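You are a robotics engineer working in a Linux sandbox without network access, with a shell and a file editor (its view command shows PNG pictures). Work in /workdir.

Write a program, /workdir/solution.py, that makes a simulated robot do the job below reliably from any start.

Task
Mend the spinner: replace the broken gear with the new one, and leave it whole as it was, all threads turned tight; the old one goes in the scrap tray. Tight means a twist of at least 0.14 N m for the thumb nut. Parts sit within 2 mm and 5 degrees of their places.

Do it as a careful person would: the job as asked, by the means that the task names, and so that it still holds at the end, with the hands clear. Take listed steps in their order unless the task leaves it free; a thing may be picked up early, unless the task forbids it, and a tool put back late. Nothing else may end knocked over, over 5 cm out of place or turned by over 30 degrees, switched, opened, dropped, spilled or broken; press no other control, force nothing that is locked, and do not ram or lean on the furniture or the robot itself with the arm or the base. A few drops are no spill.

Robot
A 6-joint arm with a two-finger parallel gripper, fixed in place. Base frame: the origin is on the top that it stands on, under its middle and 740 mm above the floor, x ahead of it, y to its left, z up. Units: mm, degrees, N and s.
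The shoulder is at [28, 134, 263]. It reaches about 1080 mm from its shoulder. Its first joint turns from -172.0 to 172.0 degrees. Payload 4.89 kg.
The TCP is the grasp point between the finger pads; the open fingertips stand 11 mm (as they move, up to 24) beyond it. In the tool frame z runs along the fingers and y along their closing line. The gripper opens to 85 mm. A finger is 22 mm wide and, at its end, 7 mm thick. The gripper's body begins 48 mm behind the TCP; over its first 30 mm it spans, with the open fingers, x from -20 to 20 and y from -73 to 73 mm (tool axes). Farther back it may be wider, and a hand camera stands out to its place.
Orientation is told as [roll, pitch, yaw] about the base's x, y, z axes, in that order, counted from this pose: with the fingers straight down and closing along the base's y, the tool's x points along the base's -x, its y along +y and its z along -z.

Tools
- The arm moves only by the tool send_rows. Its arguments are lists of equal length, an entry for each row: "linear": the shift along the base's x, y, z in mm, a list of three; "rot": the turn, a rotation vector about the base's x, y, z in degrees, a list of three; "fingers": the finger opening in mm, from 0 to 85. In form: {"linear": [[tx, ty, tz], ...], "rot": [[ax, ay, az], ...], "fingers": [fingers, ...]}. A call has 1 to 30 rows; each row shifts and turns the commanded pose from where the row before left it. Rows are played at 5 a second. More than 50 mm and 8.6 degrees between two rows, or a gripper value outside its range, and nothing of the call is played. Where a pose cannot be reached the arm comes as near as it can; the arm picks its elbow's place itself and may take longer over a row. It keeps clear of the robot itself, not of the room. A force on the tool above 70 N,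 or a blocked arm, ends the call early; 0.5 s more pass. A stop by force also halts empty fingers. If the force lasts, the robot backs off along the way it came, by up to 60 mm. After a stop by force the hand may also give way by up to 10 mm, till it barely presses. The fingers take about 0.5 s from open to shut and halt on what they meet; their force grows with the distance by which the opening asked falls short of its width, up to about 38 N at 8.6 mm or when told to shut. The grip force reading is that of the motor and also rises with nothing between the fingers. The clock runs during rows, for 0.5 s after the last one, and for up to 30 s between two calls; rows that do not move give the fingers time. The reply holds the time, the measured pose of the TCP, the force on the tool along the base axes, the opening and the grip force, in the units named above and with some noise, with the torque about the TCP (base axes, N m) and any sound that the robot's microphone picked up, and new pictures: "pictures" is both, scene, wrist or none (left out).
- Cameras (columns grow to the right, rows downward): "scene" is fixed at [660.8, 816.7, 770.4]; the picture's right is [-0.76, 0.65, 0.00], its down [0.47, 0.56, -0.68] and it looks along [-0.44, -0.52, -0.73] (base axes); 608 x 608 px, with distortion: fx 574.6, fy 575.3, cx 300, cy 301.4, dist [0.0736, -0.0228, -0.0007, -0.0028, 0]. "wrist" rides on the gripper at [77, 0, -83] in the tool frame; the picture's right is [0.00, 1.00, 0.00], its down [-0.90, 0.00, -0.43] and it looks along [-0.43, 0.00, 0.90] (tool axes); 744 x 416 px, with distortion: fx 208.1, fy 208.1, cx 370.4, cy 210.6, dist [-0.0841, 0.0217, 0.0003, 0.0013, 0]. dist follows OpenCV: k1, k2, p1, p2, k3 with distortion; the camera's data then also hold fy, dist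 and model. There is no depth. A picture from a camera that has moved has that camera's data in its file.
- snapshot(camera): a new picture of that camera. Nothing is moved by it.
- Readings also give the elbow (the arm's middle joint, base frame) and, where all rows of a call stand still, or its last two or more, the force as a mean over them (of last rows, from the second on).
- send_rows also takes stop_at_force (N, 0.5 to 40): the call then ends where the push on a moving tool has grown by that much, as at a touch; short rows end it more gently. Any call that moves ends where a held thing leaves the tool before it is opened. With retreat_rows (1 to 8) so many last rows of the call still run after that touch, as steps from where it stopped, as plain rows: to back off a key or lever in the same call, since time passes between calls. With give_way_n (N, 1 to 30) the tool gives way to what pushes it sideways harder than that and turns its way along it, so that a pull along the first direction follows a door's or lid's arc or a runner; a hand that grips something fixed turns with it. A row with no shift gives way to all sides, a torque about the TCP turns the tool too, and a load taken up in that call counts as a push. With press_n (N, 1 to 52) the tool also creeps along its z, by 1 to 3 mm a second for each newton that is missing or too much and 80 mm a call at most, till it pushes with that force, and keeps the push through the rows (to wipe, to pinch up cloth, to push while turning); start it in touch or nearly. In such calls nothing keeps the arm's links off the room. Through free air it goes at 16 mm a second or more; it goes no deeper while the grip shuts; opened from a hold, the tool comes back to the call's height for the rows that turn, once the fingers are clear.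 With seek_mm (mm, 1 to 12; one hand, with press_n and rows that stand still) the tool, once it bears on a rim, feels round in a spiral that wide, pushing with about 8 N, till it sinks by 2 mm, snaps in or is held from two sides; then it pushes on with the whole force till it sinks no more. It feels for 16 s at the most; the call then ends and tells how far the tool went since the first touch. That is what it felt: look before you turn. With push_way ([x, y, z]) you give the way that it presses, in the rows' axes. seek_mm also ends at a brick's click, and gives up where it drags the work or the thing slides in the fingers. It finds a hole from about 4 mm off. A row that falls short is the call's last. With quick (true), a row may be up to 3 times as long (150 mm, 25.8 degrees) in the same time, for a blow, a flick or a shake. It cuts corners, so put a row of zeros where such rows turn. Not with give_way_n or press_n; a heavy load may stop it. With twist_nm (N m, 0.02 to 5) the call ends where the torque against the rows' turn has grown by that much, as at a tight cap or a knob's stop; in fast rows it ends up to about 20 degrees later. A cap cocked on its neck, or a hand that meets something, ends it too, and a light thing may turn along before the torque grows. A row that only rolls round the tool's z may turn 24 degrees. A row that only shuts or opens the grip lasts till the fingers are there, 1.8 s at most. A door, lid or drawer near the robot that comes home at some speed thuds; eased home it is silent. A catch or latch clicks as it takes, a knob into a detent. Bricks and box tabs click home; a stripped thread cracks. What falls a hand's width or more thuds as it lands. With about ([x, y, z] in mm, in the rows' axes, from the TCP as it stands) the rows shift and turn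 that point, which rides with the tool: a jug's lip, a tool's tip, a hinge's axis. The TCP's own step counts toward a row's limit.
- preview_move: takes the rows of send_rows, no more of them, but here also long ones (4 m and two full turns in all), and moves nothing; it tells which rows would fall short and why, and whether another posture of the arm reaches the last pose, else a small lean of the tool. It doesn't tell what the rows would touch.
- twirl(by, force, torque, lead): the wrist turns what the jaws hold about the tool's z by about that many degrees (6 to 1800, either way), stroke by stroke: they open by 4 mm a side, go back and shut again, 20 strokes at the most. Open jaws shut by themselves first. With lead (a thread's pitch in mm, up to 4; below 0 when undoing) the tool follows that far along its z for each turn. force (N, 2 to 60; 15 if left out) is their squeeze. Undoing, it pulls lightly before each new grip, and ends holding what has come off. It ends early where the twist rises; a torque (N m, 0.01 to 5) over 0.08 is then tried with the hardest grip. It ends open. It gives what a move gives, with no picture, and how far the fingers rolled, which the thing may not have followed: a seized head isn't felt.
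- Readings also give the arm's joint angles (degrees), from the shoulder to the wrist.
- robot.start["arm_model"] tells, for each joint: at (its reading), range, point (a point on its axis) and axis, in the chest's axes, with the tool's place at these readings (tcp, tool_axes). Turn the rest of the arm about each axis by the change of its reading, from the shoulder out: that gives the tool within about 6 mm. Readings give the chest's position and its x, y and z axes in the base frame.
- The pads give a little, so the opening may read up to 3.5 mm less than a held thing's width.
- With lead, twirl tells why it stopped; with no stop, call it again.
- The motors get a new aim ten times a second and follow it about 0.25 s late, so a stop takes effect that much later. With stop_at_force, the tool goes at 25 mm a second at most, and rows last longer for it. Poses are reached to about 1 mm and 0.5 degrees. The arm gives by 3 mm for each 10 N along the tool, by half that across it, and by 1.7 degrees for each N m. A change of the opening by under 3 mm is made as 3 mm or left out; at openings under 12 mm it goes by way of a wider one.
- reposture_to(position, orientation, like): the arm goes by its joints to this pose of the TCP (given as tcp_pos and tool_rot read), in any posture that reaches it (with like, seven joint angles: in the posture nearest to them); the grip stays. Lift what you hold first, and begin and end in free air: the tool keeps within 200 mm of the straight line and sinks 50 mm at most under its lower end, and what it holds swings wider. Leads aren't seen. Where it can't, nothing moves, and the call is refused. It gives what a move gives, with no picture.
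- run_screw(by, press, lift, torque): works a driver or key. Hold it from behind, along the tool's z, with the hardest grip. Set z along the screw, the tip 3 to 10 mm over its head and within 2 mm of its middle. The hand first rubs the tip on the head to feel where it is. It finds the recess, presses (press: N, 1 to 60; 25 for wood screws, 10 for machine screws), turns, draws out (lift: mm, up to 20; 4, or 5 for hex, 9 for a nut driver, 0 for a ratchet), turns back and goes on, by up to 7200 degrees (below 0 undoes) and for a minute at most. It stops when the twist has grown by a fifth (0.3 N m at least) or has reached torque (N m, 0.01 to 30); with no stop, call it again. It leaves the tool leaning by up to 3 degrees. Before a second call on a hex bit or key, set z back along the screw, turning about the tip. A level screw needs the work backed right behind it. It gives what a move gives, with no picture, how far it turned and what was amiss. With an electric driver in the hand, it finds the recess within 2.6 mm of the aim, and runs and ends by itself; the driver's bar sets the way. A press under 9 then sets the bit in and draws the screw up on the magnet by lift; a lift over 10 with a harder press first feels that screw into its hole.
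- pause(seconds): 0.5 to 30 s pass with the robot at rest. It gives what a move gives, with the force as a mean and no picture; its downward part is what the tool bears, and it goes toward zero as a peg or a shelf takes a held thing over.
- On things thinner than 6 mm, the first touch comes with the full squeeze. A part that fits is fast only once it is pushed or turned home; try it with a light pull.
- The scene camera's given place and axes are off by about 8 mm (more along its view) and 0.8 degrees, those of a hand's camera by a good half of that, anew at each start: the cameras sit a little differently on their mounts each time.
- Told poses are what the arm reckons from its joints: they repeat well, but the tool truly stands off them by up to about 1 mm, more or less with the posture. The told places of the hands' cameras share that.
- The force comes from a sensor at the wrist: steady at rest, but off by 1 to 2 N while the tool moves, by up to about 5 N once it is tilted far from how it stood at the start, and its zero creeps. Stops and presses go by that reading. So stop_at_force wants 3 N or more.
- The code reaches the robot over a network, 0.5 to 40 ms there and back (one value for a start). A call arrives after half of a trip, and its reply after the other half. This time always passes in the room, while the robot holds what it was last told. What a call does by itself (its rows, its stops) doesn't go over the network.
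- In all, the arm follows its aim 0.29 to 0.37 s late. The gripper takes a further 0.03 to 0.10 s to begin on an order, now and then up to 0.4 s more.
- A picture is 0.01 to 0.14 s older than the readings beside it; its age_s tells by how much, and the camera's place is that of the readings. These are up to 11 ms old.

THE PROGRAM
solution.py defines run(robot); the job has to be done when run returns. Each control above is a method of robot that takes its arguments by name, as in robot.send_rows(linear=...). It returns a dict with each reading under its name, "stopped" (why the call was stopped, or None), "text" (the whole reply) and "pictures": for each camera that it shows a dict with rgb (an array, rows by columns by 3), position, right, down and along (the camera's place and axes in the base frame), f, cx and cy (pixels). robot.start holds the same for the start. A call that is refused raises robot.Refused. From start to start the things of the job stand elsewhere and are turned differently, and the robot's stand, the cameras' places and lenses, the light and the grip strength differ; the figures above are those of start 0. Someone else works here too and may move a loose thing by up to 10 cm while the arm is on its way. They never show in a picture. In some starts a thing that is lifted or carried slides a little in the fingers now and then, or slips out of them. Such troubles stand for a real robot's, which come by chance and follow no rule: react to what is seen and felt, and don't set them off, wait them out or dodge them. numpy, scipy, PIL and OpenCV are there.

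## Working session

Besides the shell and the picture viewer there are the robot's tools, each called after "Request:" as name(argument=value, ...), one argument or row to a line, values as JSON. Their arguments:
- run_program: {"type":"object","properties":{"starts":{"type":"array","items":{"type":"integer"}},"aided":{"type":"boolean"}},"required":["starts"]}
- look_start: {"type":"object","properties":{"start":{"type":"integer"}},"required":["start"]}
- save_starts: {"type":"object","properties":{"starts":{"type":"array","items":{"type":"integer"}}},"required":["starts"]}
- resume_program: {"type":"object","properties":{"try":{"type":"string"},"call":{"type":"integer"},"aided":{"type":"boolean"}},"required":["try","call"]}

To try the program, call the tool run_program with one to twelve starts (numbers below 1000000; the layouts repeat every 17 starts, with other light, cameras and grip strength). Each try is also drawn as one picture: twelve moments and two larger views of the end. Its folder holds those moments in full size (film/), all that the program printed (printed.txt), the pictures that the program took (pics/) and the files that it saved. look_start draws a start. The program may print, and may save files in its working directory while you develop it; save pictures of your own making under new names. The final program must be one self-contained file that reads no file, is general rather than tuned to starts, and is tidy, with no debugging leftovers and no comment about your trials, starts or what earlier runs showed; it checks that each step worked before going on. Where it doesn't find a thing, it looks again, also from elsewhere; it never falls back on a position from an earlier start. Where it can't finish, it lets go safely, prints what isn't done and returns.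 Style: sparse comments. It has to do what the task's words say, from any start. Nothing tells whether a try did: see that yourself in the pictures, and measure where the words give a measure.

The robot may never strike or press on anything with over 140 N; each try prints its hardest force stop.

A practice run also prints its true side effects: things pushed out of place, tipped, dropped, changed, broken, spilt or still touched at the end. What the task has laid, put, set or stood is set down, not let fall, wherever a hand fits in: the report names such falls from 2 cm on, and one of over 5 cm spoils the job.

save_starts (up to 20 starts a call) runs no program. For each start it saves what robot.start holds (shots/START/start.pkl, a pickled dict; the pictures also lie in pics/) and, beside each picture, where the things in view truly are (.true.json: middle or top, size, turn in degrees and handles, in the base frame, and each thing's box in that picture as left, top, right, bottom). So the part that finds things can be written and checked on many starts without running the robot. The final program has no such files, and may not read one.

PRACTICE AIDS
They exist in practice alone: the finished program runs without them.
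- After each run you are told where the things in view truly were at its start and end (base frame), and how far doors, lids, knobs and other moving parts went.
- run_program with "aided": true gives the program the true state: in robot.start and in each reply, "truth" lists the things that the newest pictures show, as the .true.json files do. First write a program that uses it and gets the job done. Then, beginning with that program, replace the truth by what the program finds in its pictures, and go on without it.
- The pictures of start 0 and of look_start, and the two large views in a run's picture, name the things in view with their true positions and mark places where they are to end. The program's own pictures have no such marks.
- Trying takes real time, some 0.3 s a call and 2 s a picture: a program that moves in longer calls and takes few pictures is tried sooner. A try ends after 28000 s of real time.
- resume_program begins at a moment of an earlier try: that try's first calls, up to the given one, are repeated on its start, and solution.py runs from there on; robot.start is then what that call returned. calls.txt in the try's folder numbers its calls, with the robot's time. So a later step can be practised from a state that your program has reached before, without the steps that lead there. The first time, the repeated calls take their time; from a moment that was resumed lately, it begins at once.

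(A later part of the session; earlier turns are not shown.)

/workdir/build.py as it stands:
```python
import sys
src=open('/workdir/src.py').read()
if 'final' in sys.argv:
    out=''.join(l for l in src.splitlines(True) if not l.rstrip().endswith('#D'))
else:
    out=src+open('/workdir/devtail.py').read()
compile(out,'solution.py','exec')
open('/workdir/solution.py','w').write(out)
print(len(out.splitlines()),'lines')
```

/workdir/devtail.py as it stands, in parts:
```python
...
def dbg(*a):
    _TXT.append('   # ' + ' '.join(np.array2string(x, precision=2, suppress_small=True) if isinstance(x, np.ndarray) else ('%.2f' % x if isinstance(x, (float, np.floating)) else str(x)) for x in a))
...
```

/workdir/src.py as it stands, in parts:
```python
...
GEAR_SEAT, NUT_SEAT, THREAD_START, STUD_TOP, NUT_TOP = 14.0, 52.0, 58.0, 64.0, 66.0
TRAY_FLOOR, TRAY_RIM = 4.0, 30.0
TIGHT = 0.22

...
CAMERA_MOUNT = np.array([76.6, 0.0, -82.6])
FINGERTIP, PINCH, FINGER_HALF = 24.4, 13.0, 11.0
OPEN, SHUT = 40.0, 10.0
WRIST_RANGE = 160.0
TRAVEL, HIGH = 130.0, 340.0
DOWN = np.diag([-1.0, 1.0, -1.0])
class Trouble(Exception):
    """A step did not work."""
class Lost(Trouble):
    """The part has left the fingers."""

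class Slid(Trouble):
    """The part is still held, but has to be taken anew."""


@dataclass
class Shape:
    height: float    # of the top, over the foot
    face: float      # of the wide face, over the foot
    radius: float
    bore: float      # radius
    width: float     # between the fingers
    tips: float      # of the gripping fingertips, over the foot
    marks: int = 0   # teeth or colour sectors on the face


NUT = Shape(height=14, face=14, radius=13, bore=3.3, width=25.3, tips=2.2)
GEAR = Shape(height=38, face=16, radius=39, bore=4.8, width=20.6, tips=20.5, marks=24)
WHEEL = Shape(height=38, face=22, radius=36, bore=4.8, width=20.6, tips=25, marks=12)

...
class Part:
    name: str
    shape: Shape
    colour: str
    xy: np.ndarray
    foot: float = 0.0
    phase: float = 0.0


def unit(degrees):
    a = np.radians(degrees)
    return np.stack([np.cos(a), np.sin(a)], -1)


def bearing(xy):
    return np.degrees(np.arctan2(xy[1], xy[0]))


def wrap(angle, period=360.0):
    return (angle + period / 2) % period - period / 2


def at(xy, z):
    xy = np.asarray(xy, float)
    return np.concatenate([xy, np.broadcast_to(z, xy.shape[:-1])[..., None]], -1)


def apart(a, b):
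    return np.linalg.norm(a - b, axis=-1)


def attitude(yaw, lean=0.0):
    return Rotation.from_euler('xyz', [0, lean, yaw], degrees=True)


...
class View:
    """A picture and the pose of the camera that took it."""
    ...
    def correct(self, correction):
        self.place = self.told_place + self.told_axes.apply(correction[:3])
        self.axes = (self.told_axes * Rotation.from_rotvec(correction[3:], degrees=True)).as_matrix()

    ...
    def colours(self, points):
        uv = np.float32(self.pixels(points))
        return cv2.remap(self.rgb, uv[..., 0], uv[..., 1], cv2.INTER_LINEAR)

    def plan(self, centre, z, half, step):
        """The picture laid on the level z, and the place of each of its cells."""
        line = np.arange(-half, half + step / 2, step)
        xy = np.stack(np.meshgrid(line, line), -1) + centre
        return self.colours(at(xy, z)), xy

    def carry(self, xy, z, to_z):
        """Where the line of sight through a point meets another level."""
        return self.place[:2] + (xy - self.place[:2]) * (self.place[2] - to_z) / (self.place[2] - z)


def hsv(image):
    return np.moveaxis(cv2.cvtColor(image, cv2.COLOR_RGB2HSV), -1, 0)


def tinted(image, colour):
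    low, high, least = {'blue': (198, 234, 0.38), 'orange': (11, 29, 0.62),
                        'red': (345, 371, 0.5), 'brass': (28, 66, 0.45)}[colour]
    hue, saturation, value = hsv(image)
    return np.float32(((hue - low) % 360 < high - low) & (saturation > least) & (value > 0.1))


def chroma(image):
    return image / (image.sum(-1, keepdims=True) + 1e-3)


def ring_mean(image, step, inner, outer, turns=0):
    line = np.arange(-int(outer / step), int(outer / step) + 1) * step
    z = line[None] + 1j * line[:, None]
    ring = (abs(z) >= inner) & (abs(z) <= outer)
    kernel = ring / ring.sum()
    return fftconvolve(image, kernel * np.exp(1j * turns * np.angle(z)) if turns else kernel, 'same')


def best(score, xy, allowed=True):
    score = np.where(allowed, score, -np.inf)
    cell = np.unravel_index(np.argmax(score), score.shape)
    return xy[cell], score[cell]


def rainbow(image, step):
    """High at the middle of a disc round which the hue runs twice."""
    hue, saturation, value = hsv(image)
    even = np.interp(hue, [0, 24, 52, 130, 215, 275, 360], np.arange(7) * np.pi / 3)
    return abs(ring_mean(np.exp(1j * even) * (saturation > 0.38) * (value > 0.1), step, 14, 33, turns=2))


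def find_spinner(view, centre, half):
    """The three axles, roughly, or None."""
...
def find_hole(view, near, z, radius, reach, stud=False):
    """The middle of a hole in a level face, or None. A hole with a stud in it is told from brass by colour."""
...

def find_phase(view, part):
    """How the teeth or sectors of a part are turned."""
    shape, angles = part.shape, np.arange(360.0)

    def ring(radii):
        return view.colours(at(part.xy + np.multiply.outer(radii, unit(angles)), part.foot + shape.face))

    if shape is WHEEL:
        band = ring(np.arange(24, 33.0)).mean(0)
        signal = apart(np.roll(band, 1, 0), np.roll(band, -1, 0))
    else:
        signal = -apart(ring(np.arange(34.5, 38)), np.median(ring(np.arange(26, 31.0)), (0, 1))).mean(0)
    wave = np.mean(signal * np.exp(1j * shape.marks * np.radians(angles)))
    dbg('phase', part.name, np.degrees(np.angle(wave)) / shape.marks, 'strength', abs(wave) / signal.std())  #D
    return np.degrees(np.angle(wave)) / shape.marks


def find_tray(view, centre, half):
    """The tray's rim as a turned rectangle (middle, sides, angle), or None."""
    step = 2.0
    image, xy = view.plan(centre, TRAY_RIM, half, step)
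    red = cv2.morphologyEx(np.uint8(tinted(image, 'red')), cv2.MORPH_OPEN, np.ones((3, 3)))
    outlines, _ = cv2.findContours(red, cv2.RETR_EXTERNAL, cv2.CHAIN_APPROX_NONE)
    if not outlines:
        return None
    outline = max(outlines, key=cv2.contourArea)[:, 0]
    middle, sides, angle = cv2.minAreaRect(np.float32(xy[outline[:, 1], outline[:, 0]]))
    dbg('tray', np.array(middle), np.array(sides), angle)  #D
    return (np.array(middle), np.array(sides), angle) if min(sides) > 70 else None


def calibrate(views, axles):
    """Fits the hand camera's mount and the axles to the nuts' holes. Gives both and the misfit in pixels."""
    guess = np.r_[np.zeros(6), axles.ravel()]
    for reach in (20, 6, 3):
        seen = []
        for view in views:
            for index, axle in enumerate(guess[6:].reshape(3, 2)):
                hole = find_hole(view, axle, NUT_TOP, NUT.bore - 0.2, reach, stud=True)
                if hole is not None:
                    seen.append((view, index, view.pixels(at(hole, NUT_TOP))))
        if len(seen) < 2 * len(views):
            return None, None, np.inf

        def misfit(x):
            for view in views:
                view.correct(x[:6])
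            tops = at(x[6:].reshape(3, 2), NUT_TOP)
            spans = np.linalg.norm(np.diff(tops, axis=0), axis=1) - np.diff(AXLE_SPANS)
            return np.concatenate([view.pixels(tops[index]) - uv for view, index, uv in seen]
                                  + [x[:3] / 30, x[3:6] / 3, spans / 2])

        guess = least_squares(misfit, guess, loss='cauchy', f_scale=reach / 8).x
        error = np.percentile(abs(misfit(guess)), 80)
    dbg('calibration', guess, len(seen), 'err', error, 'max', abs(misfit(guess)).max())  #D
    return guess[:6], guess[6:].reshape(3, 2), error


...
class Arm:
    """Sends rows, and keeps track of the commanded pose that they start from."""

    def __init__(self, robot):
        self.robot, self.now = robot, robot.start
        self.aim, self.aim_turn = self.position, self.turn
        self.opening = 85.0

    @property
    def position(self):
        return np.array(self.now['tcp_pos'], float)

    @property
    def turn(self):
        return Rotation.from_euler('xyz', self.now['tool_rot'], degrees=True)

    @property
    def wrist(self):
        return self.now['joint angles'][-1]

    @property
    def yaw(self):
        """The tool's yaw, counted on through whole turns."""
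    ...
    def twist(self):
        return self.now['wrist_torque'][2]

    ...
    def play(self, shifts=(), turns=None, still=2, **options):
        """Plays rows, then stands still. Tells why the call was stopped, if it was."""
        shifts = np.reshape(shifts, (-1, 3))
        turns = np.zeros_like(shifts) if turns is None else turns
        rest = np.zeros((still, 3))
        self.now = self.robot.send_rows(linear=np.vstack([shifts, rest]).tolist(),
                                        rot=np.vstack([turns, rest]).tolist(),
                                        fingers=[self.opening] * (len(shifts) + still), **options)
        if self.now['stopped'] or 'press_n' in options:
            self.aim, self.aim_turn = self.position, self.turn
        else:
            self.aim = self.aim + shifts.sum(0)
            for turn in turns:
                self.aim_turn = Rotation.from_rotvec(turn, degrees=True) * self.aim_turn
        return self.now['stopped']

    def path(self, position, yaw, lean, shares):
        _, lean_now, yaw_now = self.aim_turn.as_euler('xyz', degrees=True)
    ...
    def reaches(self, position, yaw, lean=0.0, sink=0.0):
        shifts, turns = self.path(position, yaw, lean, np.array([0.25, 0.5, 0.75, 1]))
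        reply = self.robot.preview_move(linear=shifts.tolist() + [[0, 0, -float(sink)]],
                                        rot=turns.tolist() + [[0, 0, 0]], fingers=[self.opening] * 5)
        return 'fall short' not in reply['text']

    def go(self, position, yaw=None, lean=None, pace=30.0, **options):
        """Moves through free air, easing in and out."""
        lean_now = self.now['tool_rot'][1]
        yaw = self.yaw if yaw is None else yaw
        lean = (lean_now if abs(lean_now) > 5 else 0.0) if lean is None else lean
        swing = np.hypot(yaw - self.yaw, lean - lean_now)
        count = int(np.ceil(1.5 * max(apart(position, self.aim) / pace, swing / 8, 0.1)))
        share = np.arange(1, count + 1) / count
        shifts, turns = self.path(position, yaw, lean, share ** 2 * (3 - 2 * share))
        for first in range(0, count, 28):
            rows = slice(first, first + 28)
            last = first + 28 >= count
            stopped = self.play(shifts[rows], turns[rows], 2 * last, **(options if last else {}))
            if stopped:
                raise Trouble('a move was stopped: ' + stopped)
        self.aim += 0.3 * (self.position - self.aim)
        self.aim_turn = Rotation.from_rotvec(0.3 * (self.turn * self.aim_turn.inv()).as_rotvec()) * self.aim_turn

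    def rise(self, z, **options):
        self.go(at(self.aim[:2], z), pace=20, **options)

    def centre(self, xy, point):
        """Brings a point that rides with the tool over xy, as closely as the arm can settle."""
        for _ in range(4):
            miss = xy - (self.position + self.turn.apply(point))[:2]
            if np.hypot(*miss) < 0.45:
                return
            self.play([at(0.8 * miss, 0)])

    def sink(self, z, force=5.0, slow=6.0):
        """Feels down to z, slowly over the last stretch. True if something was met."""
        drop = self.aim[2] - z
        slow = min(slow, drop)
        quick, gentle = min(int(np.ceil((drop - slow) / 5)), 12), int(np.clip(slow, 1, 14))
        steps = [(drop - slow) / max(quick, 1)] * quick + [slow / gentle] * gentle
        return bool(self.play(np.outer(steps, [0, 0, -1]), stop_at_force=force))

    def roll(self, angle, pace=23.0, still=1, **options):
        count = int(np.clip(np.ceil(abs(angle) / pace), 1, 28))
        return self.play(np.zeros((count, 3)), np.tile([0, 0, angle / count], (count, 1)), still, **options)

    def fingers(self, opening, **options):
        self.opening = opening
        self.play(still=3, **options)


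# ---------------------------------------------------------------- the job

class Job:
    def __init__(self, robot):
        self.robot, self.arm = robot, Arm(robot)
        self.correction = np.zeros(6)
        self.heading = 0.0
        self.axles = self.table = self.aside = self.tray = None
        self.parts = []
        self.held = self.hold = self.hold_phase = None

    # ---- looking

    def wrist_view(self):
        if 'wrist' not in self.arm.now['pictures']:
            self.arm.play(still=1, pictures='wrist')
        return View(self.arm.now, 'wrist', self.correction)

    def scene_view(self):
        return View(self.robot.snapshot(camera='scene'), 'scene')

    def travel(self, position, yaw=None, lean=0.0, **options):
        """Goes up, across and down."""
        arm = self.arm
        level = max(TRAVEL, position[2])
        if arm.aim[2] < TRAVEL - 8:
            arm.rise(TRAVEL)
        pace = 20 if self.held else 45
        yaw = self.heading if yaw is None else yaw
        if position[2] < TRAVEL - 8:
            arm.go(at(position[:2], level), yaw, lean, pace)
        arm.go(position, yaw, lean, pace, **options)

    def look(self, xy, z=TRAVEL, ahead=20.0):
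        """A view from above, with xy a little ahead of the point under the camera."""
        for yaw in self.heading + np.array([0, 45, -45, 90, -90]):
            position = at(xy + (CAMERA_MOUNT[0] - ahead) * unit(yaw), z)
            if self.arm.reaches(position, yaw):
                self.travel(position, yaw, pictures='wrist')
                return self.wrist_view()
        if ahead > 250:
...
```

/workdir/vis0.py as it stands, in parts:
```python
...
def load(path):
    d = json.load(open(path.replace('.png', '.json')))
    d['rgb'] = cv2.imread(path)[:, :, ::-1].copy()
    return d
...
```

View /workdir/runs/011_start0/film.png

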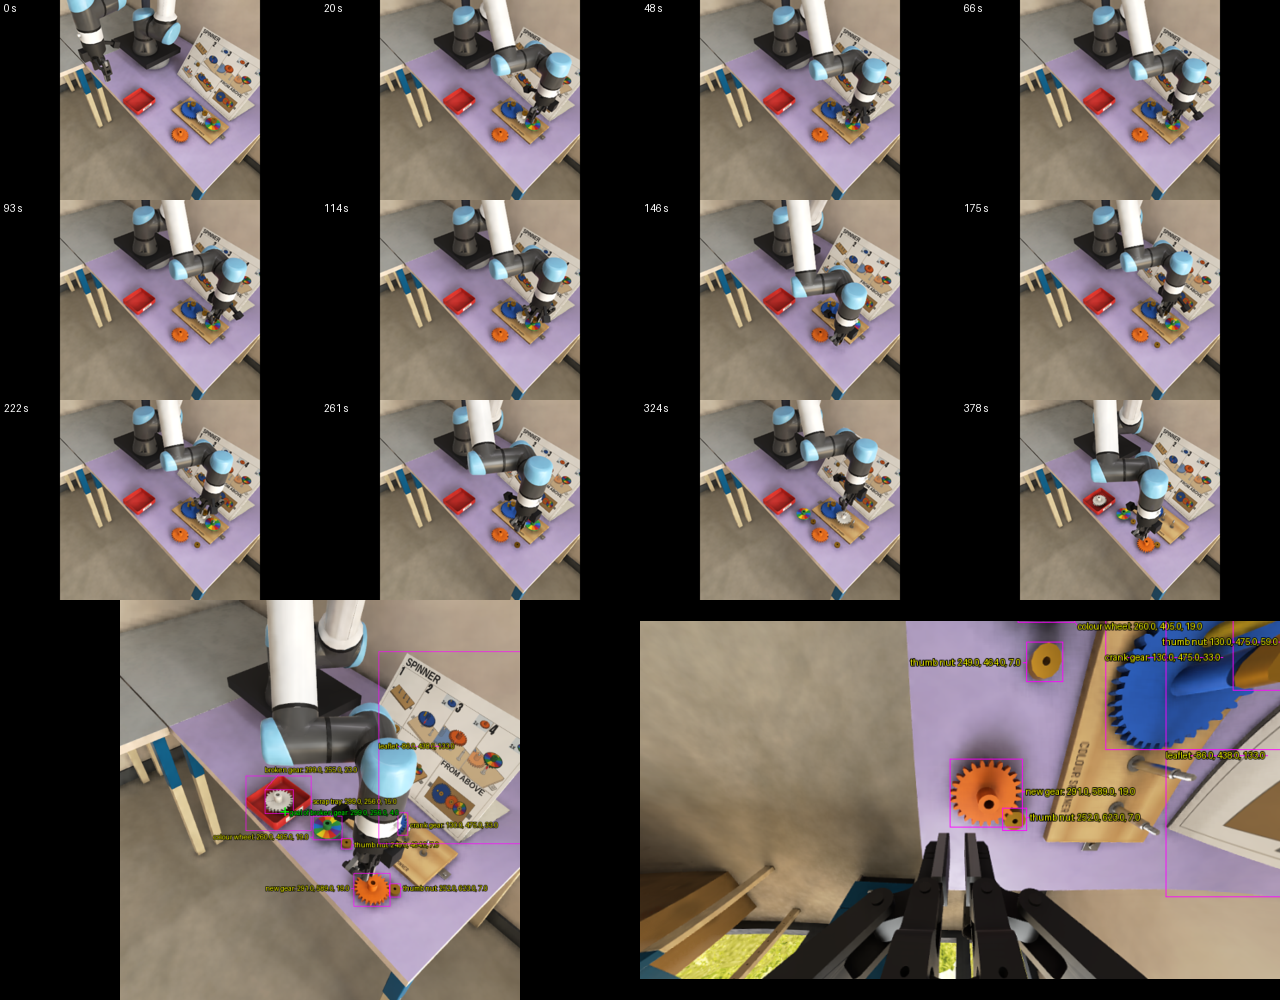

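```bash
cd /workdir; cp src.py src_v1.py; python3 - <<'E'
s=open('src.py').read()
head=s[:s.index('# ---------------------------------------------------------------- the job')]
head=head.replace('''    foot: float = 0.0
    phase: float = 0.0
''','''    foot: float = 0.0
    phase: float = 0.0
    astray: bool = False   # its height and tilt are unknown
    tilt: float = 0.0
    tilt_way: float = 0.0
''')
head=head.replace("TRAVEL, HIGH = 130.0, 340.0","TRAVEL, HIGH, CARRY = 130.0, 340.0, 82.0")
head=head.replace("TIGHT = 0.22","TIGHT = 0.21")
head=head.replace('''                self.aim_turn = Rotation.from_rotvec(turn, degrees=True) * self.aim_turn
        return''','''                self.aim_turn = Rotation.from_rotvec(turn, degrees=True) * self.aim_turn
        if 'left the tool' in (self.now['stopped'] or '') and self.opening == SHUT:
            raise Lost('a part slipped out')
        return''')
head=head.replace('''    @property
    def force(self):''','''    @property
    def lean(self):
        pitch = self.now['tool_rot'][1]
        return pitch if abs(pitch) > 5 else 0.0

    @property
    def force(self):''')
head=head.replace('''        lean_now = self.now['tool_rot'][1]
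        yaw = self.yaw if yaw is None else yaw
        lean = (lean_now if abs(lean_now) > 5 else 0.0) if lean is None else lean
        swing = np.hypot(yaw - self.yaw, lean - lean_now)
''','''        yaw = self.yaw if yaw is None else yaw
        lean = self.lean if lean is None else lean
        swing = np.hypot(yaw - self.yaw, lean - self.lean)
''')
head=head.replace('''        return bool(self.play(np.outer(steps, [0, 0, -1]), stop_at_force=force))
''','''        return bool(self.play(np.outer(steps, [0, 0, -1]), stop_at_force=force)) or self.position[2] > z + 1.8
''')
head=head.replace('''    def fingers(self, opening, **options):
        self.opening = opening
        self.play(still=3, **options)
''','''    def fingers(self, opening, **options):
        self.opening = opening
        self.play(still=3, **options)

    def release(self):
        """Opens, first easing off any push so that the hand does not sink."""
        pressing = self.position[2] - self.aim[2]
        if pressing > 0.8:
            self.play([[0, 0, min(pressing, 5)]], still=1)
        self.fingers(OPEN)
''')
a=head.index('def find_phase'); b=head.index('def find_tray')
head=head[:a]+'''def marks(view, shape, xy, foot):
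    """How the teeth or sectors of a part are turned, and how clearly they show at this place."""
    angles = np.arange(360.0)

    def ring(radii):
        return view.colours(at(xy + np.multiply.outer(radii, unit(angles)), foot + shape.face))

    if shape is WHEEL:
        band = ring(np.arange(22, 33.0)).mean(0)
        signal = apart(np.roll(band, 1, 0), np.roll(band, -1, 0))
    else:
        signal = -apart(ring(np.arange(34.5, 38)), np.median(ring(np.arange(26, 31.0)), (0, 1))).mean(0)
    wave = np.mean(signal * np.exp(1j * shape.marks * np.radians(angles)))
    return np.degrees(np.angle(wave)) / shape.marks, abs(wave)


def height_on_axle(view, shape, axle):
    """The height of the foot of a gear on its axle, from a slanting view."""
    feet = np.arange(GEAR_SEAT - 4, NUT_SEAT, 0.5)
    strength = [marks(view, shape, axle, foot)[1] for foot in feet]
    dbg('on axle', feet[np.argmax(strength)], max(strength))  #D
    return feet[np.argmax(strength)]


'''+head[b:]
head=head.replace('''def calibrate(''','''def inside(tray, xy):
    """How far points lie inside the tray's rim."""
    middle, sides, angle = tray
    return np.min(sides / 2 - abs((xy - middle) @ unit([angle, angle + 90]).T), -1)


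def calibrate(''')
job='''# ---------------------------------------------------------------- the job

class Job:
    def __init__(self, robot):
        self.robot, self.arm = robot, Arm(robot)
        self.correction = np.zeros(6)
        self.heading = 0.0
        self.axles = self.table = self.front = self.tray = self.spot = None
        self.parts = []
        self.held = self.hold = self.hold_phase = None

    # ---- looking

    def wrist_view(self):
        if 'wrist' not in self.arm.now['pictures']:
            self.arm.play(still=1, pictures='wrist')
        return View(self.arm.now, 'wrist', self.correction)

    def scene_view(self):
        self.arm.rise(max(HIGH, self.arm.aim[2]), pictures='scene')
        return View(self.arm.now, 'scene')

    def travel(self, position, yaw=None, lean=0.0, **options):
        """Goes up, across and down."""
        arm = self.arm
        clear, pace = (self.level(CARRY), 20) if self.held else (TRAVEL, 45)
        yaw = self.heading if yaw is None else yaw
        if arm.aim[2] < clear - 4:
            arm.rise(clear)
        if position[2] < clear - 4:
            arm.go(at(position[:2], clear), yaw, lean, pace)
        arm.go(position, yaw, lean, pace, **options)

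    def look(self, xy, z=TRAVEL, ahead=20.0, turns=(0, 45, -45, 90, -90)):
        """A view from above, with xy a little ahead of the point under the camera."""
        for share in (0, 0.15, 0.3, 0.6, 1):
            for yaw in self.heading + np.array(turns):
                position = at(xy + share * (self.axles[1] - xy) + (CAMERA_MOUNT[0] - ahead) * unit(yaw), z)
                if self.arm.reaches(position, yaw):
                    self.travel(position, yaw, pictures='wrist')
                    return self.wrist_view()
        raise Trouble('a place cannot be looked at')

    def bare(self, image):
        return (apart(chroma(image), chroma(self.table)) < 0.04) & (image.sum(-1) > 0.35 * self.table.sum())

    def mask(self, image, part):
        if part.colour == 'white':
            _, saturation, value = hsv(image)
            return np.float32((saturation < 0.35) & (value > 0.25) & ~self.bare(image))
        return tinted(image, part.colour)

    def likeness(self, view, part, near, z, reach):
        """How well each place on the level z fits the middle of a part."""
        step, radius = (1.0 if reach < 200 else 2.0), 0.93 * part.shape.radius
        image, xy = view.plan(near, z, reach + radius + 12, step)
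        if part.shape is WHEEL:
            score = rainbow(image, step)
        else:
            mask = self.mask(image, part)
            score = ring_mean(mask, step, part.shape.bore, radius) - ring_mean(mask, step, radius, radius + 9)
        allowed = apart(xy, near) <= reach
        if part.shape is NUT:
            others = [(p.xy, p.foot + NUT.face) for p in self.parts if p.shape is NUT and p is not part]
            for other, height in others + [(self.axles[0], NUT_TOP)]:
                allowed &= apart(xy, view.carry(other, height, z)) > 16
        return np.where(allowed, score, -1), xy

    def search(self, view, part, near, reach):
        found, score = best(*self.likeness(view, part, near, part.shape.face, reach))
        dbg('search', part.name, found, score)  #D
        return found if score > 0.35 else None

    def locate(self, part):
        """Finds a loose part: where it was last, then around there, then anywhere. Gives a view from above it."""
        def clues():
            yield part.xy
            yield self.search(self.look(part.xy, 230, 40), part, part.xy, 180)
            yield self.search(self.scene_view(), part, self.axles[1] + 150 * self.front, 450)
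            for way in (180, 90, 270, 0):
                spot = self.axles[1] + 60 * self.front + 150 * unit(self.heading + way)
                yield self.search(self.look(spot, HIGH), part, spot, 300)

        for near in clues():
            for _ in range(3 if near is not None else 0):
                view = self.look(near)
                found = self.search(view, part, near, 130)
                if found is None:
                    break
                if apart(found, near) < 15:
                    part.xy = found
                    return view
                near = found
        raise Trouble('the %s was not found' % part.name)

    def measure(self, part):
        """Finds out how high and how tilted a part lies."""
        shape = part.shape
        above = self.locate(part)
        views = [above] + [self.look(part.xy, ahead=85, turns=turns) for turns in ((90, 45, 0), (-90, -45, 0))]
        fits = []
        for z in np.arange(0, 76, 2.0):
            maps = [self.likeness(view, part, above.carry(part.xy, shape.face, z), z, 12) for view in views]
            xy, score = best(sum(m[0] for m in maps), maps[0][1])
            fits.append((score, z, *xy))
        score, z, *xy = max(fits)
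        part.xy, part.foot = np.array(xy), z - shape.middle
        part.astray, part.tilt = False, 0.0
        axle = min(self.axles[1:], key=lambda a: apart(a, part.xy))
        if apart(axle, part.xy) < 5:
            part.xy = axle
            part.foot = THREAD_START if shape is NUT else height_on_axle(views[1], shape, axle)
        elif shape is NUT:
            if find_hole(above, part.xy, part.foot + NUT.height, NUT.bore, 5) is None:
                image, cells = above.plan(part.xy, z, 18, 0.5)
                spread = np.cov(cells[self.mask(image, part) > 0].T)
                sizes, ways = np.linalg.eigh(spread)
                if sizes[1] > 1.5 * sizes[0]:
                    part.tilt, part.tilt_way = 90.0, bearing(ways[:, 0])
        else:
            hub = shape.height - shape.middle
            hole = find_hole(above, part.xy, z + hub, shape.bore, 18)
            if hole is not None:
                part.tilt = np.degrees(np.arcsin(min(apart(hole, part.xy) / hub, 1)))
                part.tilt_way = bearing(hole - part.xy)
                part.xy, part.foot = hole, part.foot - hub * (1 - np.cos(np.radians(part.tilt)))
        dbg('measured', part.name, part.xy, 'foot', part.foot, 'tilt', part.tilt, part.tilt_way, 'score', score)  #D

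    def bore(self, part, reach, near=None):
        near = at(part.xy, part.foot + part.shape.height) if near is None else near
        return find_hole(self.wrist_view(), near[:2], near[2], part.shape.bore, reach)

    def spot_spinner(self):
        arm = self.arm
        axles = find_spinner(View(arm.now, 'scene'), np.zeros(2), 950)
        arm.rise(max(HIGH, arm.aim[2]))
        home = bearing(arm.position)
        for swing in (0, 40, 80, 40, 0, -40, -80, -120):
            spot = at(560 * unit(home + swing), HIGH)
            if axles is None and arm.reaches(spot, home + swing):
                arm.go(spot, home + swing, 0, 45, pictures='both')
                axles = find_spinner(self.wrist_view(), spot[:2], 450)
                if axles is None:
                    axles = find_spinner(View(arm.now, 'scene'), np.zeros(2), 950)
        if axles is None:
            raise Trouble('the spinner was not found')
        return axles

    def survey(self):
        """Finds the spinner and what lies round it, and calibrates the hand camera on its nuts."""
        scene = View(self.arm.now, 'scene')
        self.axles = self.spot_spinner()
        views = []
        for z, ahead in ((HIGH, 90), (190, 30)):
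            outward = bearing(self.axles[1])
            self.heading = outward + wrap(bearing(self.axles[2] - self.axles[0]) - outward, 180)
            views.append(self.look(self.axles[1], z, ahead))
            self.axles = find_spinner(views[-1], self.axles[1], 260)
            if self.axles is None:
                raise Trouble('the spinner does not show from above')
        overview = views.pop(0)
        for higher in (0, 12):
            for axle, turn, back, z in ((1, 90, 70, 125), (2, 90, 0, 104), (2, 0, 0, 104), (1, 0, 0, 104),
                                        (1, -90, 0, 104), (1, -90, 60, 125)):
                yaw = self.heading + turn
                self.arm.go(at(self.axles[axle] + back * unit(yaw), z + higher), yaw, 0, pictures='wrist')
                views.append(self.wrist_view())
            correction, axles, error = calibrate(views, self.axles)
            if error < 0.5:
                break
        else:
            raise Trouble('the nuts could not be measured')
        self.correction, self.axles = correction, axles
        overview.correct(correction)
        way = bearing(axles[2] - axles[0])
        self.heading += wrap(way - self.heading, 180)
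        self.front = unit(way - 90)

        image, xy = overview.plan(axles[1], 0, 160, 2.0)
        beside = (abs(abs((xy - axles[1]) @ self.front) - 115) < 35) & (image.sum(-1) > 0.1)
        self.table = np.median(image[beside], 0)
        new = Part('new gear', GEAR, 'orange', axles[1] + 150 * self.front)
        self.tray = (axles[0], None, None)
        for view in (overview, scene):
            found = self.search(view, new, axles[0] + 250 * self.front - 80 * unit(way), 300)
            new.xy = new.xy if found is None else found
            self.tray = find_tray(view, axles[1], 500) or self.tray
        self.parts = [Part('wheel nut', NUT, 'brass', axles[2], NUT_SEAT),
                      Part('gear nut', NUT, 'brass', axles[1], NUT_SEAT),
                      Part('colour wheel', WHEEL, 'rainbow', axles[2], GEAR_SEAT),
                      Part('broken gear', GEAR, 'white', axles[1], GEAR_SEAT), new]
        for part in self.parts[2:4]:
            part.phase = marks(views[1], part.shape, part.xy, part.foot)[0]

    def look_at_tray(self):
        def views():
            for z in (200, 200, HIGH):
                yield self.look(self.tray[0], z, 0), 260
            yield self.scene_view(), 700
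            for z in (HIGH, 200, 200):
                yield self.look(self.tray[0], z, 0), 400

        for view, half in views():
            tray = find_tray(view, self.tray[0], half)
            if tray is not None:
                self.tray = tray
                if abs(tray[1].sum() - 250) < 14 and apart(view.place[:2], tray[0]) < 70:
                    return view
        raise Trouble('the tray was not found')

    def find_spot(self, radius, avoid=None):
        """Chooses a bare place on the table, in front of the spinner if there is room."""
        offsets = (70, 0, -70, -140, 140, -210) if radius < 20 else (-70, 0, 70, -140, 140, -210)
        wishes = [self.axles[1] + side * self.front + offset * unit(self.heading)
                  for side in (125, -125) for offset in offsets]
        for wish in wishes:
            if any(apart(wish, p.xy) < p.shape.radius + 10 for p in self.parts if p is not self.held):
                continue
            image, xy = self.look(wish, 160).plan(wish, 0, 130, 2.0)
            room = 2.0 * distance_transform_edt(cv2.medianBlur(np.uint8(self.bare(image)), 5))
            if avoid is not None:
                room = np.minimum(room, apart(xy, avoid))
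            spot, score = best(-apart(xy, wish), xy, room >= radius + (29 if radius < 20 else 15))
            dbg('spot', spot, score, room.max())  #D
            if score > -45 and self.arm.reaches(at(spot, TRAVEL), self.heading, 0, 100):
                self.spot = spot
                return
        raise Trouble('there is no room on the table')

    # ---- holding

    def grip_pose(self, part, yaw=0.0, lean=0.0):
        tilt = np.radians(abs(lean))
        z = part.foot + part.shape.tips + (FINGERTIP - PINCH) * np.cos(tilt) + FINGER_HALF * np.sin(tilt)
        return at(part.xy, z) + attitude(yaw, lean).apply([0, 0, PINCH])

    def finger_room(self, part, yaw):
        """How far the open fingers stay from what stands near a part, up to a margin that is enough."""
        things = [(self.axles[0], 57, 22), (self.axles[0], 33, NUT_TOP)] + [(a, 5, STUD_TOP) for a in self.axles]
        for other in self.parts:
            if other is not part:
                things += [(other.xy, other.shape.radius, other.foot + other.shape.face),
                           (other.xy, 11, other.foot + other.shape.height)]
        corners = np.array([part.xy + x * unit(yaw) + y * unit(yaw + 90)
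                            for x in (-FINGER_HALF, 0, FINGER_HALF) for y in (-34, -20, 20, 34)])
        return min([6] + [apart(corners, xy).min() - radius for xy, radius, top in things
                          if top > part.foot + part.shape.tips])

    def stance(self, part, blocked):
        """A yaw with room for the fingers, and the least lean with which the arm reaches a part."""
        yaws = self.heading + np.array([0, 30, -30, 60, -60, 90, -90])
        yaws = sorted(yaws, key=lambda yaw: -self.finger_room(part, yaw))
        if part.tilt > 15:
            turn = wrap(part.tilt_way + 180 - self.heading, 180 if part.shape is NUT else 360)
            yaws.insert(0, self.heading + np.clip(turn, -140, 140))
        for lean in (0, 14, -14, 22, -22, 30, -30, 38, -38):
            for yaw in yaws:
                pose = self.grip_pose(part, yaw, lean)
                if (all(abs(wrap(yaw - other, 180)) > 10 for other in blocked)
                        and self.arm.reaches(at(pose[:2], TRAVEL), yaw, lean, TRAVEL - pose[2])):
                    return yaw, lean
        raise Trouble('the %s is out of reach' % part.name)

    def shut_on(self, part, **options):
        self.arm.fingers(SHUT, **options)
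        return abs(self.arm.width - part.shape.width) < 2.5

    def note_hold(self, part):
        """Remembers where the middle of the held part's top is, in the hand."""
        arm = self.arm
        self.held = part
        self.hold = arm.turn.inv().apply(at(part.xy, part.foot + part.shape.height) - arm.position)
        self.hold_phase = part.phase - arm.yaw
        dbg('hold', part.name, self.hold)  #D

    def top(self):
        return self.arm.position + self.arm.turn.apply(self.hold)

    def foot(self):
        return self.top()[2] - self.held.shape.height

    def level(self, foot):
        """The TCP height that brings the held part's foot to this level."""
        return foot + self.arm.position[2] - self.foot()

    def still_held(self):
        if self.arm.width < SHUT + 2.5:
            raise Lost('the %s slipped out' % self.held.name)

    def check_hold(self):
        self.still_held()
        hole = self.bore(self.held, 3, self.top())
        if hole is None or apart(hole, self.top()[:2]) > 1:
            raise Trouble('the %s slid in the fingers' % self.held.name)

    def on_axle(self, part):
        return not part.astray and apart(self.axles, part.xy).min() < 1

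    def take(self, part, blocked):
        """One go at a part that stands on the table."""
        arm, shape = self.arm, part.shape
        view = self.locate(part)
        yaw, lean = self.stance(part, blocked)
        over = [0, 0, shape.height - shape.tips + 10]
        self.travel(self.grip_pose(part, yaw, lean) + over + [0, 0, 20], yaw, lean)
        if arm.sink(self.grip_pose(part, yaw, lean)[2] + over[2], slow=2, pictures='wrist'):
            return
        hole = self.bore(part, 5)
        if hole is None:
            return
        part.xy = hole
        if shape.marks:
            part.phase = marks(view, shape, hole, part.foot)[0]
        pose = self.grip_pose(part, yaw, lean)
        if apart(arm.position[:2], pose[:2]) > 0.8:
            arm.go(at(pose[:2], arm.aim[2]))
        if arm.sink(pose[2], slow=2, pictures='wrist'):
            blocked.append(yaw)
        elif self.bore(part, 2) is not None and self.shut_on(part, pictures='wrist'):
            hole = self.bore(part, 2)
            if hole is not None:
                part.xy = self.spot = hole
                self.note_hold(part)

    def rescue(self, part, blocked):
        """One go at a part that lies tilted or on top of something."""
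        arm = self.arm
        yaw, lean = self.stance(part, blocked)
        pose = self.grip_pose(part, yaw, lean)
        self.travel(at(pose[:2], max(TRAVEL, pose[2] + 35)), yaw, lean)
        if arm.sink(pose[2], 4, slow=14):
            blocked.append(yaw)
            if arm.position[2] - pose[2] > part.shape.height - part.shape.tips - 3:
                return
            arm.play([[0, 0, 1]])
        arm.fingers(SHUT)
        if arm.width > SHUT + 2.5:
            self.note_hold(part)
            arm.go(at(arm.aim[:2], self.level(CARRY)), pace=8)

    def pick(self, part):
        """Gets a part into the upright hand from wherever it is, by way of the table if it lies awkwardly."""
        arm, blocked = self.arm, []
        for _ in range(10):
            arm.opening = OPEN
            if part.astray:
                self.measure(part)
            if self.on_axle(part):
                return self.unscrew(part) if part.shape is NUT else self.lift_off(part)
            awkward = part.foot > 2.5 or part.tilt > 8 or len(blocked) > 1
            if awkward:
                self.find_spot(part.shape.radius)
                self.rescue(part, blocked)
            else:
                part.foot = part.tilt = 0.0
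                self.take(part, blocked)
            if self.held is None:
                arm.release()
                part.astray = True
            elif awkward or arm.lean:
                if arm.lean:
                    self.find_spot_holding()
                self.park()
                blocked = []
            else:
                return
        raise Trouble('the %s could not be taken' % part.name)

    def find_spot_holding(self):
        """Looks for a place while holding a part, then leans the hand as it was."""
        arm, lean = self.arm, self.arm.lean
        arm.rise(TRAVEL + 30)
        arm.go(at(self.axles[1] + 125 * self.front, TRAVEL + 30), self.heading, lean, 20)
        self.find_spot(self.held.shape.radius)
        arm.go(arm.aim, self.heading, lean)

    def carry_over(self, xy, foot, yaw=None, lean=None, **options):
        yaw = self.heading if yaw is None else yaw
        lean = self.arm.lean if lean is None else lean
        top = at(xy, foot + self.held.shape.height)
        self.travel(top - attitude(yaw, lean).apply(self.hold), yaw, lean, **options)
        self.still_held()

    def set_down(self, floor):
        """Lowers the held part till it stands, and lets go if that is at the floor, allowing for a slide."""
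        part = self.held
        touched = self.arm.sink(self.level(floor - 8), slow=13)
        self.still_held()
        dbg('set down', touched, self.foot())  #D
        if not touched or self.foot() > floor + max(part.shape.height - part.shape.tips, 12) + part.tilt / 8:
            return False
        part.astray = part.tilt > 15
        self.let_go(self.top()[:2], floor)
        return True

    def let_go(self, xy, foot):
        part = self.held
        self.arm.release()
        part.xy, part.foot, part.tilt, self.held = xy, foot, 0.0, None
        self.arm.rise(TRAVEL, pictures='wrist')

    def park(self):
        """Stands the held part on the table. A tilted one is leant till it settles upright."""
        for _ in range(3):
            self.carry_over(self.spot, 35, lean=min(self.held.tilt, 42) if self.held.tilt > 15 else None)
            if self.set_down(0):
                return
            self.find_spot_holding()
        raise Trouble('the %s could not be set down' % self.held.name)

    def recover(self, trouble):
        """Gets the hand empty, open and clear."""
        arm = self.arm
        if self.held and not isinstance(trouble, Lost):
            try:
                return self.park()
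            except Lost:
                pass
        if self.held:
            self.held.xy, self.held.foot, self.held.astray = self.top()[:2], 0.0, True
            self.held = None
        arm.release()
        arm.rise(max(TRAVEL, arm.aim[2]))

    # ---- nuts

    def regrip_nut(self, nut, wrist):
        """Grips a nut on its stud with the wrist joint turned to this angle. Gives the idle twist."""
        arm = self.arm
        if arm.opening != OPEN:
            arm.release()
        arm.roll(arm.wrist - wrist, still=0)
        arm.go(self.grip_pose(nut), arm.yaw + arm.wrist - wrist, 0)
        idle = arm.twist
        if not self.shut_on(nut):
            nut.astray = True
            raise Trouble('the %s is not between the fingers' % nut.name)
        return idle

    def unscrew(self, nut):
        arm = self.arm
        pose = self.grip_pose(nut)
        self.travel(pose + [0, 0, 28])
        if arm.sink(pose[2], slow=2):
            raise Trouble('the %s is blocked' % nut.name)
        for _ in range(14):
            self.regrip_nut(nut, WRIST_RANGE)
            arm.play([[0, 0, 0.9]], still=0)
            arm.roll(2 * WRIST_RANGE)
            nut.foot = min(nut.foot + 2 * WRIST_RANGE / 360, THREAD_START)
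            if nut.foot > THREAD_START - 1.5:
                self.note_hold(nut)
                if not arm.play([[0, 0, 1.5]] * 8, stop_at_force=6):
                    arm.rise(self.level(CARRY))
                    arm.roll(self.heading - arm.yaw)
                    return
                self.held = None
        raise Trouble('the %s does not come off' % nut.name)

    def start_nut(self, nut, axle):
        """Sets the held nut on the first thread of its stud."""
        arm = self.arm
        self.carry_over(axle, STUD_TOP + 14, pictures='wrist')
        for _ in range(3):
            self.check_hold()
            arm.centre(axle, self.hold)
            arm.sink(self.level(THREAD_START - 3), slow=11)
            if self.foot() > THREAD_START + 2:
                arm.play(press_n=8, seek_mm=4)
            self.still_held()
            dbg('nut at', self.foot(), self.top()[:2] - axle)  #D
            if abs(self.foot() - THREAD_START) < 2 and apart(self.top()[:2], axle) < 3:
                nut.xy, nut.foot, self.held = axle, NUT_SEAT + 1, None
                return
            arm.rise(self.level(STUD_TOP + 10), pictures='wrist')
        raise Trouble('the %s does not find its stud' % nut.name)

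    def tighten(self, nut):
        """Runs a started nut down and turns it tight. Gives how far it turned."""
        arm = self.arm
        turned = 0.0
        for _ in range(14):
            before = arm.yaw
            firm = arm.roll(arm.wrist - WRIST_RANGE, 23 if turned < 1700 else 12, press_n=4, twist_nm=0.1)
            turned += before - arm.yaw
            idle = self.regrip_nut(nut, np.clip(arm.wrist, -90, 90) if firm else -WRIST_RANGE)
            twists = []
            for _ in range(30 if firm else 0):
                arm.roll(-1.5, still=2)
                twists.append(arm.twist - idle)
                if twists[-1] > TIGHT + 0.08 or sum(twists[-3:]) > 3 * TIGHT:
                    dbg('tight', turned, np.array(twists))  #D
                    arm.release()
                    arm.rise(TRAVEL - 20)
                    return turned
        raise Trouble('the %s does not get tight' % nut.name)

    # ---- gears

    def lift_off(self, part):
        """Draws a gear off its axle."""
        arm = self.arm
        part.phase = marks(self.look(part.xy, ahead=0), part.shape, part.xy, part.foot)[0]
        pose = self.grip_pose(part)
        self.travel(at(part.xy, max(pose[2] + 30, STUD_TOP + 36)))
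        if arm.sink(pose[2], slow=2) or not self.shut_on(part):
            part.astray = True
            raise Trouble('the %s could not be gripped' % part.name)
        self.note_hold(part)
        arm.go(at(arm.aim[:2], self.level(CARRY)), pace=8)

    def slide_on(self, part, axle, clash):
        """Works the held gear down its axle and into mesh; at the height `clash` it would stand on teeth."""
        arm = self.arm
        arm.centre(axle, self.hold)
        idle = arm.force
        swings = iter([15, -8, 16, -23, -8, -7, 15, 8, 7, -15])
        if not arm.sink(self.level(NUT_SEAT - 6), 6, slow=10):
            arm.sink(self.level(GEAR_SEAT - 2.5), 8, slow=4)
        for _ in range(10):
            self.still_held()
            foot = self.foot()
            dbg('mount', foot, self.top()[:2] - axle, 'F', arm.force - idle)  #D
            if foot < GEAR_SEAT + 1.3:
                return
            if foot > NUT_SEAT - 2:
                arm.play(press_n=8, seek_mm=4)
                continue
            seen = height_on_axle(self.wrist_view(), part.shape, axle)
            if seen < foot - 4:
                self.hold[2] -= foot - seen
                if seen < GEAR_SEAT + 2.5:
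                    return
            if abs(self.foot() - clash) < 2.5:
                arm.play([[0, 0, 2.5]])
                arm.roll(next(swings), 5)
            else:
                arm.play([at(np.clip(0.15 * (arm.force - idle)[:2], -1, 1), 0)])
            arm.sink(self.level(GEAR_SEAT - 2.5), 8, slow=8)
        raise Trouble('the %s does not go down its axle' % part.name)

    # ---- the steps

    def remove(self, part):
        if self.on_axle(part):
            self.find_spot(part.shape.radius)
        elif not part.astray:
            return
        self.pick(part)
        self.park()

    def scrap(self, gear):
        view = self.look_at_tray()
        if gear.astray and self.in_tray(view, gear):
            return
        self.find_spot(gear.shape.radius)
        self.pick(gear)
        for _ in range(3):
            self.carry_over(self.tray[0], TRAY_RIM + 20, pictures='wrist')
            if self.tray_below() and self.set_down(TRAY_FLOOR):
                gear.astray = True
                if self.in_tray(self.look_at_tray(), gear):
                    return
                break
            self.look_at_tray()
        raise Trouble('the %s is not in the tray' % gear.name)

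    def tray_below(self):
        """Whether the part of the tray that shows beside the held gear is where it was."""
        image, xy = self.wrist_view().plan(self.tray[0], TRAY_RIM, 110, 2.0)
        behind = (self.tray[0] - xy) @ unit(self.arm.yaw)
        shown = (behind > 34) & (behind < 100)
        expected, red = shown & (inside(self.tray, xy) > 0), shown & (tinted(image, 'red') > 0)
        dbg('tray below', np.sum(expected & red) / np.sum(expected | red))  #D
        return np.sum(expected & red) > 0.65 * np.sum(expected | red)

    def in_tray(self, view, gear):
        found = self.search(view, gear, self.tray[0], 60)
        if found is None or inside(self.tray, found) < 32:
            return False
        gear.xy, gear.foot = found, TRAY_FLOOR
        return True

    def mount(self, part, axle, phase, clash):
        self.pick(part)
        yaw = self.heading + wrap(phase - self.hold_phase - self.heading, 360 / part.shape.marks)
        self.carry_over(axle, CARRY, yaw, pictures='wrist')
        self.check_hold()
        self.slide_on(part, axle, clash)
        self.let_go(axle, GEAR_SEAT)
        if height_on_axle(self.wrist_view(), part.shape, axle) > GEAR_SEAT + 4:
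            part.astray = True
            raise Trouble('the %s is not seated' % part.name)

    def fasten(self, nut, axle):
        self.pick(nut)
        self.start_nut(nut, axle)
        turned = self.tighten(nut)
        nut.foot = NUT_SEAT
        if turned < 360 * (THREAD_START - NUT_SEAT - 1.5):
            raise Trouble('the %s got tight too early' % nut.name)

    def steps(self):
        yield 'find the spinner', self.survey, ()
        wheel_nut, gear_nut, wheel, old, new = self.parts
        _, gear_axle, wheel_axle = self.axles
        gear_phase, wheel_phase = old.phase, wheel.phase
        yield 'take off the wheel nut', self.remove, (wheel_nut,)
        yield 'take off the gear nut', self.remove, (gear_nut,)
        yield 'take off the colour wheel', self.remove, (wheel,)
        yield 'put the broken gear in the tray', self.scrap, (old,)
        yield 'mount the new gear', self.mount, (new, gear_axle, gear_phase, 21.5)
        yield 'mount the colour wheel', self.mount, (wheel, wheel_axle, wheel_phase, 29.5)
        yield 'tighten the gear nut', self.fasten, (gear_nut, gear_axle)
        yield 'tighten the wheel nut', self.fasten, (wheel_nut, wheel_axle)

    def persist(self, step, arguments):
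        for tries_left in range(6, -1, -1):
            try:
                return step(*arguments)
            except Trouble as trouble:
                dbg('TROUBLE', trouble)  #D
                self.recover(trouble)
                if not tries_left:
                    raise


def run(robot):
    job = Job(robot)
    for name, step, arguments in job.steps():
        dbg('STEP', name)  #D
        try:
            job.persist(step, arguments)
        except Trouble as trouble:
            print('Not done: %s (%s), nor the steps after it.' % (name, trouble))
            return
    job.arm.rise(220)
    print('The spinner is mended.')
'''
head=head.replace('''class Slid(Trouble):
    """The part is still held, but has to be taken anew."""


''','')
head=head.replace("    radius: float\n","    middle: float    # of its outline, over the foot\n    radius: float\n")
head=head.replace("face=14, radius","face=14, middle=8, radius").replace("face=16, radius","face=16, middle=13, radius").replace("face=22, radius","face=22, middle=22, radius")
head=head.replace("def sink(self, z, force=5.0, slow=6.0):","def sink(self, z, force=5.0, slow=6.0, **options):")
head=head.replace('''        return bool(self.play(np.outer(steps, [0, 0, -1]), stop_at_force=force)) or self.position[2] > z + 1.8
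''','''        stopped = self.play(np.outer(steps, [0, 0, -1]), stop_at_force=force, **options)
        return bool(stopped) or self.position[2] > z + 1.8
''')
open('src.py','w').write(head+job)
E
python3 build.py
cat > t_h.py <<'E'
import src, pickle, numpy as np, re
from src import *
np.set_printoptions(precision=2, suppress=True, linewidth=200)
src.dbg=lambda *a: None
for d in ('runs/011_start4','runs/011_start9','runs/011_start0'):
    L=pickle.load(open(d+'/log.pkl','rb'))
    x=np.array([float(v) for v in re.search(r'calibration \[(.*?)\]',open(d+'/trace.txt').read(),re.S).group(1).split()])
    cal,ax=x[:6],x[6:].reshape(3,2)
    out=[]
    for n,name,kw,r in L:
        if 'wrist' in r.get('pictures',{}) and 'truth' in r:
            v=View(r,'wrist',cal)
            for t in r['truth']:
                if t['name'] in('new gear','broken gear','colour wheel') and t['foot_top_z'][0]==14 and r['tcp_pos'][2]<135:
                    a=ax[2] if t['name']=='colour wheel' else ax[1]; sh=WHEEL if t['name']=='colour wheel' else GEAR
                    off=apart(v.place[:2],a)
                    if 50<off<110: out.append('%d %s %.0f:%.1f'%(n,t['name'][:3],off,height_on_axle(v,sh,a)))
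    print(out)
E
python3 t_h.py
```

```text
1096 lines
['6 col 55:15.0', '7 col 76:13.5', '7 bro 93:14.0', '8 col 78:14.0', '9 bro 78:13.5', '10 col 97:14.5', '10 bro 80:13.5', '11 col 59:15.0', '136 bro 53:11.0', '218 new 78:15.5', '286 col 78:15.0']
['6 col 51:14.5', '7 col 79:14.0', '7 bro 100:14.5', '8 col 75:15.0', '9 bro 75:14.0', '10 col 95:14.5', '10 bro 80:13.0', '11 col 54:15.0', '129 bro 51:12.5', '247 new 81:14.5', '309 col 80:15.0']
['6 col 53:15.5', '7 col 72:14.5', '7 bro 93:12.5', '8 col 73:14.5', '9 bro 73:14.5', '10 col 94:14.0', '10 bro 79:13.5', '11 col 53:14.5', '131 bro 55:12.5']
```

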